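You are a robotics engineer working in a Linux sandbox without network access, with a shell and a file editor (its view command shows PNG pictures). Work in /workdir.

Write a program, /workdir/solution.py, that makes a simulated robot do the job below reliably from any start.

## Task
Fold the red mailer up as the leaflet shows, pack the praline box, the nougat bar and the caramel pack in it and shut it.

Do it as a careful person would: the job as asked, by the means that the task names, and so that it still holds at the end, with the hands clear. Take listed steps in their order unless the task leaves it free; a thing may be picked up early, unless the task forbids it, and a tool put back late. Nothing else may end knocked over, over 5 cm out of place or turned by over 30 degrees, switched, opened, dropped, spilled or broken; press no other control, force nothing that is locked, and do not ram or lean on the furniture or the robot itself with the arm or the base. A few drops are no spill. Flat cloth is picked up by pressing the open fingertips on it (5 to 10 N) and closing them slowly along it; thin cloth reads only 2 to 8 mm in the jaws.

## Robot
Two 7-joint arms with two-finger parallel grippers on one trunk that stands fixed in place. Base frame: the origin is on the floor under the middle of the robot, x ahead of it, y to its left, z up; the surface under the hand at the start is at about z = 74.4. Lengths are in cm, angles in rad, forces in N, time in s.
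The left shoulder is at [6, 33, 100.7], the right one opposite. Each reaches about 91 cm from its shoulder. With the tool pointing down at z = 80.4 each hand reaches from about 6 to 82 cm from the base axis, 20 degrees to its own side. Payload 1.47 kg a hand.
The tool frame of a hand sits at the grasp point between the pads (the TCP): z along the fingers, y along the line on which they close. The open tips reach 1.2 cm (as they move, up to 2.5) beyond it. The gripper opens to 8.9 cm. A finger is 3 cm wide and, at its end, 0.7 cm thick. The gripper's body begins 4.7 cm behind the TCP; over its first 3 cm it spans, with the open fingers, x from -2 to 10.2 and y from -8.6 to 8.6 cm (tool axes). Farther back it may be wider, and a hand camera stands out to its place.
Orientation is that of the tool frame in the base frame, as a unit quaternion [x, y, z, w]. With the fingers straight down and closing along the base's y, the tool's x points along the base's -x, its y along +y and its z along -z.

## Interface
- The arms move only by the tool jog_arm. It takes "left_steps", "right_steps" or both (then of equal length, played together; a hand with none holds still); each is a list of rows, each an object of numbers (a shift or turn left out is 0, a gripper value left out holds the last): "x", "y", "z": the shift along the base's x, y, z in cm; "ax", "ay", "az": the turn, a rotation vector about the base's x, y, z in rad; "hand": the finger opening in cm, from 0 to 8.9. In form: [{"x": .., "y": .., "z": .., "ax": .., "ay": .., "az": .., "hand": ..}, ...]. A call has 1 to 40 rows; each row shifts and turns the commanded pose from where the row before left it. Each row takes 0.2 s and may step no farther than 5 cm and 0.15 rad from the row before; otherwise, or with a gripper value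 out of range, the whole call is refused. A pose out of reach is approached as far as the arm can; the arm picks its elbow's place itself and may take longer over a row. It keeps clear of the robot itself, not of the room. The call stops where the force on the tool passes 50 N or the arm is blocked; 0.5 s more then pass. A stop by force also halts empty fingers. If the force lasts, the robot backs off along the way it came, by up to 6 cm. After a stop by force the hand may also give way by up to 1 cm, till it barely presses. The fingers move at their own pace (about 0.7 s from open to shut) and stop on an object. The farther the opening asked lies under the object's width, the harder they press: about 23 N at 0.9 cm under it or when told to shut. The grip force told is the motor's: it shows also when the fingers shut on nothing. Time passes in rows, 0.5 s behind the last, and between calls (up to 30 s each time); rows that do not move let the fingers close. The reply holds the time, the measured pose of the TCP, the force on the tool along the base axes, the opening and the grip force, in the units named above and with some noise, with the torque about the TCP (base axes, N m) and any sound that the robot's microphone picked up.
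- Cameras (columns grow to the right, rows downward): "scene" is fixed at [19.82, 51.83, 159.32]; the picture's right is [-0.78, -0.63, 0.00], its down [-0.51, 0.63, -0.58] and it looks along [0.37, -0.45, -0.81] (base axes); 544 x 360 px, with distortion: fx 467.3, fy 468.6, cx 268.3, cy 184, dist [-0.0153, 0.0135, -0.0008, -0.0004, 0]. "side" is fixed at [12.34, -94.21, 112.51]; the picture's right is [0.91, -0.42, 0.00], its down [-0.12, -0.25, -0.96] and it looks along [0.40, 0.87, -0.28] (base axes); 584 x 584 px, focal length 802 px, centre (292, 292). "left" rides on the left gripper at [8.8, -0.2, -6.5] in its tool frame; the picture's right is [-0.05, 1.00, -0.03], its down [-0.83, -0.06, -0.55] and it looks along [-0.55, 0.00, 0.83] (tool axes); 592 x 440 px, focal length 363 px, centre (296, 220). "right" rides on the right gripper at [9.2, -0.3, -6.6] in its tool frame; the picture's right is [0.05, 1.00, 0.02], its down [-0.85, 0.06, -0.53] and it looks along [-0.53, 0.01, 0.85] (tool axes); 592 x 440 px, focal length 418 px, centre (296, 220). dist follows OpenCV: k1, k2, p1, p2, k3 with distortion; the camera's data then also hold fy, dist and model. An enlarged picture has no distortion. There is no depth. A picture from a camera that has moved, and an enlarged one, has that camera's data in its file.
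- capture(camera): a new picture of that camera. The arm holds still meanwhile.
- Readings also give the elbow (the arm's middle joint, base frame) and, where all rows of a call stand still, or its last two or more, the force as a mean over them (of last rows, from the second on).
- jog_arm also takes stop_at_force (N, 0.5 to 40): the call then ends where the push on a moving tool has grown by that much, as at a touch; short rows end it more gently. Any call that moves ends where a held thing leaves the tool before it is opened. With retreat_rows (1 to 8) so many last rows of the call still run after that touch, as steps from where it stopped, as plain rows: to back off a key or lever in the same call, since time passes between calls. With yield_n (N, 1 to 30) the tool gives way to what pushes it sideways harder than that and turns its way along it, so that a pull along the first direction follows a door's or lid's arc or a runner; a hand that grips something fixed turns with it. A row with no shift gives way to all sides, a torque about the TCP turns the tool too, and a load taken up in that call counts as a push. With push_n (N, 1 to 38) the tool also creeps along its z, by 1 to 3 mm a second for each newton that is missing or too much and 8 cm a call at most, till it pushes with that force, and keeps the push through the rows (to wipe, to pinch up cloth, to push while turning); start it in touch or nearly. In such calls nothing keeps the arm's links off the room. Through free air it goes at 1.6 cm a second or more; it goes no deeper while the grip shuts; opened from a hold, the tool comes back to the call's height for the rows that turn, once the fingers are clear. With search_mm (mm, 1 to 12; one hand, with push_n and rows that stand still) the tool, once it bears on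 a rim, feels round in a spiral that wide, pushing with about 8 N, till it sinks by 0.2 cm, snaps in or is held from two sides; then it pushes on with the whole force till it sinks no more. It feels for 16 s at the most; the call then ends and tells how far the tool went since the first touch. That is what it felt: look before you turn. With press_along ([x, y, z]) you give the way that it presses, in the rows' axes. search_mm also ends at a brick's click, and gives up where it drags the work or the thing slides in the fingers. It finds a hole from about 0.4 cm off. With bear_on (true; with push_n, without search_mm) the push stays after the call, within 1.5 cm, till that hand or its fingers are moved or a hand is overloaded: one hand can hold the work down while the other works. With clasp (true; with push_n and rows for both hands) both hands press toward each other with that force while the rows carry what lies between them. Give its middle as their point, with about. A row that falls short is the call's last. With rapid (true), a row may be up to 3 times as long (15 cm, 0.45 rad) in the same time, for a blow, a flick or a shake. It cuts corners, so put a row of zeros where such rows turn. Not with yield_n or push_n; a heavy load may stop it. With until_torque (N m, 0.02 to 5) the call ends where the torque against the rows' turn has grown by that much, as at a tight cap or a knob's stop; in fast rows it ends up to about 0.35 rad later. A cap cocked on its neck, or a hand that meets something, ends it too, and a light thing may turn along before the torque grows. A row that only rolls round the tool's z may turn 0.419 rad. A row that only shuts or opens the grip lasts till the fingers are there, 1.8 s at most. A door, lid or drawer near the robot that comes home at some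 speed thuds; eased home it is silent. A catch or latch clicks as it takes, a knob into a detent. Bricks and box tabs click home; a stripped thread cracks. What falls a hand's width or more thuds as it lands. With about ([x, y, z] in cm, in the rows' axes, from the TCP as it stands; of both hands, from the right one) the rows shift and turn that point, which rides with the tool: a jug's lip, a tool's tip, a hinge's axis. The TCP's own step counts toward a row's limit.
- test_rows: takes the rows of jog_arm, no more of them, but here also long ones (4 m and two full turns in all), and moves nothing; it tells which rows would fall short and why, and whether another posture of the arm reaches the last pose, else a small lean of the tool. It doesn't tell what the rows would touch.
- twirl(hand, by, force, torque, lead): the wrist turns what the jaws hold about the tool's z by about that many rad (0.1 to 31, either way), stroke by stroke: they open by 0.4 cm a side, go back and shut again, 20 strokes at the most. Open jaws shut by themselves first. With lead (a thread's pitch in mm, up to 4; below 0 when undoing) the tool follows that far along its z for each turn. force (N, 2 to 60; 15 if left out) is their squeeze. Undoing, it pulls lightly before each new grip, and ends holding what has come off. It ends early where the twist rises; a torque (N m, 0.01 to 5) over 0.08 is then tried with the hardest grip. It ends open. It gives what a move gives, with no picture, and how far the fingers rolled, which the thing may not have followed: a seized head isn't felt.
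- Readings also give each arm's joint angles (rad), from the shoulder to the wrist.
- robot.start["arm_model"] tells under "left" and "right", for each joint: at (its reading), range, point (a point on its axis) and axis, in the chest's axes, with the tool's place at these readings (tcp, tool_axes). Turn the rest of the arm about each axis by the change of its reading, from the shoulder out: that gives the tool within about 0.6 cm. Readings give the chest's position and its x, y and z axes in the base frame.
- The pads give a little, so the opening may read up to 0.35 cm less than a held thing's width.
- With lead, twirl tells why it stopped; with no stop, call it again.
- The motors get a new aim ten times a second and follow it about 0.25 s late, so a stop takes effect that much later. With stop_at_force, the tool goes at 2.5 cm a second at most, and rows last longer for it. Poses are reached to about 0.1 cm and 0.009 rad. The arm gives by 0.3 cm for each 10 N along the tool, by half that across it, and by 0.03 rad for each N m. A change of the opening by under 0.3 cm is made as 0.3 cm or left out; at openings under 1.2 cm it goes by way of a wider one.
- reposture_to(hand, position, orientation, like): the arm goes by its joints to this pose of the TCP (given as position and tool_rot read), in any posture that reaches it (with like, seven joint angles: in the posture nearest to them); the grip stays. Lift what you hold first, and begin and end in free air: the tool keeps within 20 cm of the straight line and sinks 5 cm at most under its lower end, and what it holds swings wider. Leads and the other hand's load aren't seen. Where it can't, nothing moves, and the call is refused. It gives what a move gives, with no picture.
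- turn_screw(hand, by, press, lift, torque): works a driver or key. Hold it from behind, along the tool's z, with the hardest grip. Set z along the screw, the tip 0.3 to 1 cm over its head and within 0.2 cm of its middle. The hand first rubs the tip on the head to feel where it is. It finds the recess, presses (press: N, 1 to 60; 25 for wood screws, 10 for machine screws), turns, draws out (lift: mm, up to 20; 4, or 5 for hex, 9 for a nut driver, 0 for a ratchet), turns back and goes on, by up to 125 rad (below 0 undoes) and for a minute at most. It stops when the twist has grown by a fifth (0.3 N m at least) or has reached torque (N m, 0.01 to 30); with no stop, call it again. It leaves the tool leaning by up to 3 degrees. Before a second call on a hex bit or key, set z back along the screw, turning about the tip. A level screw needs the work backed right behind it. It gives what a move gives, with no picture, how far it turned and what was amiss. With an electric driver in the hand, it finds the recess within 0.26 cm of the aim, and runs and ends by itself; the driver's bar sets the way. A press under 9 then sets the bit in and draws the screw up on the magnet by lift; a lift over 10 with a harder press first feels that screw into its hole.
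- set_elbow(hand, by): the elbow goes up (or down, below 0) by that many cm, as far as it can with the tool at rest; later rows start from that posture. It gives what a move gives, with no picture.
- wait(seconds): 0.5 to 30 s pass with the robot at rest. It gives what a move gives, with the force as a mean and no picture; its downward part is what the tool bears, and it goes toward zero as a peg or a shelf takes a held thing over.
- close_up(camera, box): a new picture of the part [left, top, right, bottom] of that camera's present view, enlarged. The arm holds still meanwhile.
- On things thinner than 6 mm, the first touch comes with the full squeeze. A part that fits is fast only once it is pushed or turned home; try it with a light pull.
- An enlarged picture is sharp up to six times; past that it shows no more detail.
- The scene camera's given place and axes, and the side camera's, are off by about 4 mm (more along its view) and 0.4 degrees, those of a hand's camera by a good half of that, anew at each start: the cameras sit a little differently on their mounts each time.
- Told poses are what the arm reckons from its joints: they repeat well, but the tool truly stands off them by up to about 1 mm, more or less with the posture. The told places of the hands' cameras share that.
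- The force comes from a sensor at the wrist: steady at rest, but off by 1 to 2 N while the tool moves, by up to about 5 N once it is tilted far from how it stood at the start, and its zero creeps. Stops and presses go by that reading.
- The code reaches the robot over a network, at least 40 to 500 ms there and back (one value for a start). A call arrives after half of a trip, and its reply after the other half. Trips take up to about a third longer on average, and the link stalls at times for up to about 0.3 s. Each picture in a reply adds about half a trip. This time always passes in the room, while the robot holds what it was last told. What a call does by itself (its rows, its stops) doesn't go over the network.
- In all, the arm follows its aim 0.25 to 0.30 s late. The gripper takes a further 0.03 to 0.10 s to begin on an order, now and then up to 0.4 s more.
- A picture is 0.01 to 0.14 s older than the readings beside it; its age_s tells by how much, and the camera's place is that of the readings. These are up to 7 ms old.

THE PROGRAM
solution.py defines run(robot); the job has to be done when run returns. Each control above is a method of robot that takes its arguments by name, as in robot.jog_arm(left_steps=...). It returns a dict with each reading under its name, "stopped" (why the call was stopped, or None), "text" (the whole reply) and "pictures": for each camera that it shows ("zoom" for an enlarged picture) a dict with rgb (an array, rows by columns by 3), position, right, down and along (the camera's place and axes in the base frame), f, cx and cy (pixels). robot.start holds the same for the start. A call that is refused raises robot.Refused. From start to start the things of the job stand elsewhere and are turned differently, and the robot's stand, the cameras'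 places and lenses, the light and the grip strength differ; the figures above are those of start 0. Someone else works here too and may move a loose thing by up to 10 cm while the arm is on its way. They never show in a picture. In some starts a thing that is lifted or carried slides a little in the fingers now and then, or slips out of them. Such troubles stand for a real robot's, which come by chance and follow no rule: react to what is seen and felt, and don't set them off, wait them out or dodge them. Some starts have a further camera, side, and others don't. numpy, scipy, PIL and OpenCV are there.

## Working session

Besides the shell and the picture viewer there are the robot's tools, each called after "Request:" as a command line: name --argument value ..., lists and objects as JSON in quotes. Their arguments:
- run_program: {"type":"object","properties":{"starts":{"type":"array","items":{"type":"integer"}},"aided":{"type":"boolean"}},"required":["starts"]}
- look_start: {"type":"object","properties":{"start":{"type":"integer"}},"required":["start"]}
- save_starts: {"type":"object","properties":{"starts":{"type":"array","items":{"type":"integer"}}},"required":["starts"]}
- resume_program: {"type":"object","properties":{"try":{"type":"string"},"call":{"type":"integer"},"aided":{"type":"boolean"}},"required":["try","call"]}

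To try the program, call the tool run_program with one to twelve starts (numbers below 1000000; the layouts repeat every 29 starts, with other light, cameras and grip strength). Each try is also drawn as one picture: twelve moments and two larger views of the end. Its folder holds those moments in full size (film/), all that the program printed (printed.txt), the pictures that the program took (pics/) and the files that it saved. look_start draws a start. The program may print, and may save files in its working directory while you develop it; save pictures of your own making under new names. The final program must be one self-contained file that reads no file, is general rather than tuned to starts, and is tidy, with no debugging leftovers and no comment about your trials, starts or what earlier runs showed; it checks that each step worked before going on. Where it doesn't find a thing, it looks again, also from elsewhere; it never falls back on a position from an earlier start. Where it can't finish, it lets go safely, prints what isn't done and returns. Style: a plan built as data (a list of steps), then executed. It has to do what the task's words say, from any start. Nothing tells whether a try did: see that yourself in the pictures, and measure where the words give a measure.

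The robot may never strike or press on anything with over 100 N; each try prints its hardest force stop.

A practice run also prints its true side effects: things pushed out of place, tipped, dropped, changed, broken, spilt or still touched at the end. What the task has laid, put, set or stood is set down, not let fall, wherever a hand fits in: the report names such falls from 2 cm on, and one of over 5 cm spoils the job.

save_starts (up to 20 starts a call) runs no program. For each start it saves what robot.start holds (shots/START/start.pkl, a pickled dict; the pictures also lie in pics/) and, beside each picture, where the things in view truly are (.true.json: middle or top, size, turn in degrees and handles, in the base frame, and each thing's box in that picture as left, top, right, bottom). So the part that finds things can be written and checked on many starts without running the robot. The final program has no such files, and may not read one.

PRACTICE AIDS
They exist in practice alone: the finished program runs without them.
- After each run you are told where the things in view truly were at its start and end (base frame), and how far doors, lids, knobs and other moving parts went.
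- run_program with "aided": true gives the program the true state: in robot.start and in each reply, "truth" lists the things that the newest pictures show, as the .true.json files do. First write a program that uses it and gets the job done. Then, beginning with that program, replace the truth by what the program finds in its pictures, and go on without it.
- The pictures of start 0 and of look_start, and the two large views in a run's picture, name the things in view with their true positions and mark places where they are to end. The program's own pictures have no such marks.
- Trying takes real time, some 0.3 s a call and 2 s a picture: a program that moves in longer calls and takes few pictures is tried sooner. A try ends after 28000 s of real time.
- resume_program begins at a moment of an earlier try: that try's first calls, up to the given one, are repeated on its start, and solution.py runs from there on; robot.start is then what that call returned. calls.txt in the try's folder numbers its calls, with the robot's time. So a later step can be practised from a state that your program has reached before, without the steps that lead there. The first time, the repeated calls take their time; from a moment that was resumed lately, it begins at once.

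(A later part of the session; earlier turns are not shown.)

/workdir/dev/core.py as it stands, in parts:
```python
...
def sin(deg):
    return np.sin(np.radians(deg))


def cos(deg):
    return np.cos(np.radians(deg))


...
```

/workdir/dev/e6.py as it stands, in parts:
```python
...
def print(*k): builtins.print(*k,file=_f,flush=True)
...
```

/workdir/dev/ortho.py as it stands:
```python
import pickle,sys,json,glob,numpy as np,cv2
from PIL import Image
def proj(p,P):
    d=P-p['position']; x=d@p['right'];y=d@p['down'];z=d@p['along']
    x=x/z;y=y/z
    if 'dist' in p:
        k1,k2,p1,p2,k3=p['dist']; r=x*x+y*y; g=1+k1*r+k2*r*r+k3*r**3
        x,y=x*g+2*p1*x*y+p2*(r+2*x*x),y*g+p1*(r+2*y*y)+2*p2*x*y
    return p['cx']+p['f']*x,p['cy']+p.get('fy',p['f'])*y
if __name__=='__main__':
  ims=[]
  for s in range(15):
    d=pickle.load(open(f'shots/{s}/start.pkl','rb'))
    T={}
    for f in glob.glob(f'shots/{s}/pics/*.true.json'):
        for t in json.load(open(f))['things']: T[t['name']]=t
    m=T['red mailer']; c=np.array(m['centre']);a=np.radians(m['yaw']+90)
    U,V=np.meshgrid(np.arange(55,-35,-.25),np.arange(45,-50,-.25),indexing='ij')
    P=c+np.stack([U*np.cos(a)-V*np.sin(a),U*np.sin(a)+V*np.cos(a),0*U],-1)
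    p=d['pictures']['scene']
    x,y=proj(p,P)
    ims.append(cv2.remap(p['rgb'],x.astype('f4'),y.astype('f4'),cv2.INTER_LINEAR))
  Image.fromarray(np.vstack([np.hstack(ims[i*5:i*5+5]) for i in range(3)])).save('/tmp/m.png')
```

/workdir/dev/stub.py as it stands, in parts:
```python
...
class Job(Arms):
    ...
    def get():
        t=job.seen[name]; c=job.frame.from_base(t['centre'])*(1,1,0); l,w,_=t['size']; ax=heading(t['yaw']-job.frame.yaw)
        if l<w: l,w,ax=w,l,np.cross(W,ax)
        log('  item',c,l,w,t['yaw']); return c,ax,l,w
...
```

Request:
run_program --starts '[0]' --aided true

```text
start 0: the program ran to its end; ended at 35 s after 12 calls; force stops 1, the hardest at 96 N; side effects: sweets box is still touched; picture: runs/047_start0/film.png
truly, at the start (base frame, cm): red mailer middle [42.8, 3.3, 74.5], turned -87.0 degrees; praline box middle [51.5, -40.5, 75.2], turned -27.0 degrees; red mailer inside top [43.2, 3.3, 74.7], turned -87.0 degrees; nougat bar middle [48.7, -27.8, 75.1], turned -26.0 degrees; caramel pack middle [35.9, -27.1, 75.2], turned 119.0 degrees; red mailer front wall middle [33.5, 2.8, 74.5], turned to 0.0 degrees (shut 90.0, open 0.0); red mailer left front ear middle [32.9, 14.4, 74.5], turned to -0.0 degrees (shut 90.0, open 0.0); red mailer left outer wall middle [42.1, 16.1, 74.5], turned to -0.0 degrees (shut 90.0, open 0.0); red mailer back wall middle [52.1, 3.8, 74.5], turned to -0.0 degrees (shut 90.0, open 0.0); red mailer right front ear middle [34.2, -8.8, 74.5], turned to -0.0 degrees (shut 90.0, open 0.0); red mailer right outer wall middle [43.5, -9.5, 74.5], turned to -0.0 degrees (shut 90.0, open 0.0); red mailer left wall top middle [41.9, 19.9, 74.5], turned to 0.0 degrees (shut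 90.0, open 0.0); red mailer left back ear middle [51.4, 15.4, 74.5], turned to 0.0 degrees (shut 90.0, open 0.0); red mailer right wall top middle [43.7, -13.3, 74.5], turned to 0.0 degrees (shut 90.0, open 0.0); red mailer right back ear middle [52.6, -7.8, 74.5], turned to 0.0 degrees (shut 90.0, open 0.0); red mailer left inner wall middle [41.7, 23.6, 74.5], turned to 0.0 degrees (shut 90.0, open 0.0)
truly, at the end (base frame, cm): red mailer middle [41.6, 9.1, 74.5], turned -92.0 degrees; praline box middle [51.5, -40.5, 75.2], turned -27.0 degrees; red mailer inside top [42.0, 9.1, 74.7], turned -92.0 degrees; nougat bar middle [48.7, -27.8, 75.1], turned -26.0 degrees; caramel pack middle [35.9, -27.1, 75.2], turned 119.0 degrees; red mailer left outer wall middle [42.2, 21.9, 74.5], turned to 0.0 degrees (shut 90.0, open 0.0); red mailer right outer wall middle [41.1, -3.7, 74.5], turned to 0.0 degrees (shut 90.0, open 0.0); red mailer left front ear middle [32.9, 21.1, 74.5], turned to 0.1 degrees (shut 90.0, open 0.0); red mailer right back ear middle [50.3, -2.9, 74.5], turned to 0.0 degrees (shut 90.0, open 0.0); red mailer right wall top middle [40.9, -7.5, 74.5], turned to -0.0 degrees (shut 90.0, open 0.0); red mailer left wall top middle [42.3, 25.6, 74.5], turned to -0.0 degrees (shut 90.0, open 0.0); red mailer front wall middle [32.3, 9.5, 74.5], turned to 0.0 degrees (shut 90.0, open 0.0); red mailer left back ear middle [51.3, 20.3, 74.5], turned to 0.1 degrees (shut 90.0, open 0.0); red mailer right front ear middle [31.9, -2.2, 74.5], turned to 0.1 degrees (shut 90.0, open 0.0); red mailer back wall middle [51.0, 8.7, 74.5], turned to 0.0 degrees (shut 90.0, open 0.0); red mailer right inner wall middle [40.8, -11.2, 74.5], turned to -0.0 degrees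 (shut 90.0, open 0.0)
truly, parts that move: red mailer front wall turns from 90 (shut) to 0 (open) degrees: 0 at the start, 0 to 0 on the way, 0 at the end; red mailer left front ear turns from 90 (shut) to 0 (open) degrees: -0 at the start, -0 to 0.1 on the way, 0.1 at the end; red mailer left outer wall turns from 90 (shut) to 0 (open) degrees: -0 at the start, -0 to -0 on the way, 0 at the end; red mailer back wall turns from 90 (shut) to 0 (open) degrees: -0 at the start, -0 to -0 on the way, 0 at the end; red mailer right front ear turns from 90 (shut) to 0 (open) degrees: -0 at the start, -0 to 0.1 on the way, 0.1 at the end; red mailer right outer wall turns from 90 (shut) to 0 (open) degrees: -0 at the start, -0 to -0 on the way, 0 at the end; red mailer left wall top turns from 90 (shut) to 0 (open) degrees: 0 at the start, 0 to 0 on the way, -0 at the end; red mailer left back ear turns from 90 (shut) to 0 (open) degrees: 0 at the start, 0 to 0.1 on the way, 0.1 at the end
left [ 0.66 -0.14  0.05  1.85  0.01  1.43 -2.43] [ 0.16 -0.47  0.01  2.21  0.    1.4   1.79] [-0.03  0.    0.02  0.    0.01 -0.   -0.01] dt 5.6 real 3.9 [-0.01 -0.04 -0.04] None []
right [-1.13 -0.61  0.68  2.19  0.37  1.46  2.55] [ 0.3  -0.33  0.02  2.1   0.01  1.38  1.84] [-0.03  0.    0.02 -0.    0.01  0.   -0.01] dt 2.6 real 2.0 [ 0.   -0.01  0.02] None []
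right [ 0.27 -0.33  0.05  2.1   0.01  1.38  1.83] [ 0.58 -0.1   0.03  1.94  0.33  1.13  2.01] [-0.02 -0.    0.01  0.   -0.    0.   -0.  ] dt 2.1 real 1.3 [ 0.   -0.13  0.  ] None []
left [ 0.13 -0.47  0.03  2.21  0.02  1.4   1.78] [ 0.59 -0.53 -0.01  2.27  0.08  1.34  0.62] [-0.   -0.    0.01  0.   -0.   -0.   -0.  ] dt 2.3 real 1.8 [-0.05 -0.02 -0.03] None []
left [ 0.59 -0.53 -0.    2.27  0.08  1.34  0.62] [ 1.31 -0.64 -0.53  2.26 -0.25  1.37  0.95] [-0.07  0.02  0.05  0.01  0.04 -0.01 -0.04] dt 1.8 real 1.2 [ 0.05  0.06 -0.05] None []
left [ 1.23 -0.62 -0.48  2.27 -0.21  1.36  0.91] [ 0.33 -0.53 -0.    2.35 -0.14  1.03 -2.7 ] [ 0.03  0.   -0.02 -0.   -0.01  0.    0.01] dt 5.0 real 3.4 [0.02 0.01 0.  ] None []
left [ 0.36 -0.53 -0.02  2.35 -0.15  1.04 -2.69] [ 0.28 -0.29 -0.01  2.06 -0.    1.37 -2.29] [ 0.  0. -0. -0. -0.  0.  0.] dt 1.5 real 1.3 [-0.01  0.   -0.02] None []
left [ 0.29 -0.29 -0.01  2.06 -0.01  1.37 -2.29] [ 0.27 -0.29  0.    2.06  0.    1.37  2.42] [-0.02 -0.    0.02  0.    0.01 -0.   -0.01] dt 6.2 real 4.2 [0.06 0.   0.  ] None []
left [ 0.25 -0.29  0.02  2.06  0.01  1.37  2.41] [ 0.63 -0.07  0.02  1.84  0.    1.37  2.27] [-0.05  0.    0.05 -0.    0.    0.   -0.  ] dt 1.4 real 1.3 [-0.04 -0.08  0.04] None []
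REF it found no way there; nothing moved
left [ 0.58 -0.07  0.07  1.84  0.    1.37  2.27] [ 1.59  0.72 -1.29  2.55  1.16  0.76  0.97] [-0.24 -0.26  0.32 -0.18 -0.32  0.12  0.34] dt 2.5 real 2.5 [ -1.24 -11.32   1.07] stopped (left hand): the force on the tool passed its limit at 96 N (the readings are from after the stop); the commanded pose is now the measured one ['stops so far: 1, the hardest at 96 N', 'stopped (left hand): the force on the tool passed its limit at 96 N (the readings are from after the stop); the commanded pose is now the measured one']
```

```bash
cd /workdir; python3 - <<'E'
import json,glob,numpy as np,collections
D=collections.defaultdict(list)
for s in range(15):
    T={}
    for f in glob.glob(f'shots/{s}/pics/*.true.json'):
        for t in json.load(open(f))['things']: T[t['name']]=t
    m=T['red mailer']; c=np.array(m['centre']);a=np.radians(m['yaw']%180-90); R=np.array([[np.cos(a),np.sin(a)],[-np.sin(a),np.cos(a)]])
    for n,t in T.items():
        if 'mailer' in n or n in('praline box','nougat bar','caramel pack'): continue
        p=R@(np.array(t.get('centre',t.get('top')))[:2]-c[:2])
        D[n].append('%d:(%.0f,%.0f;%.0f)'%(s,*p,t['foot_top_z'][1]-c[2]))
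for n,v in D.items(): print(n,' '.join(v))
E
```

```text
(no output)
```

```bash
cd /workdir; python3 dev/ortho.py
```

```text
(no output)
```

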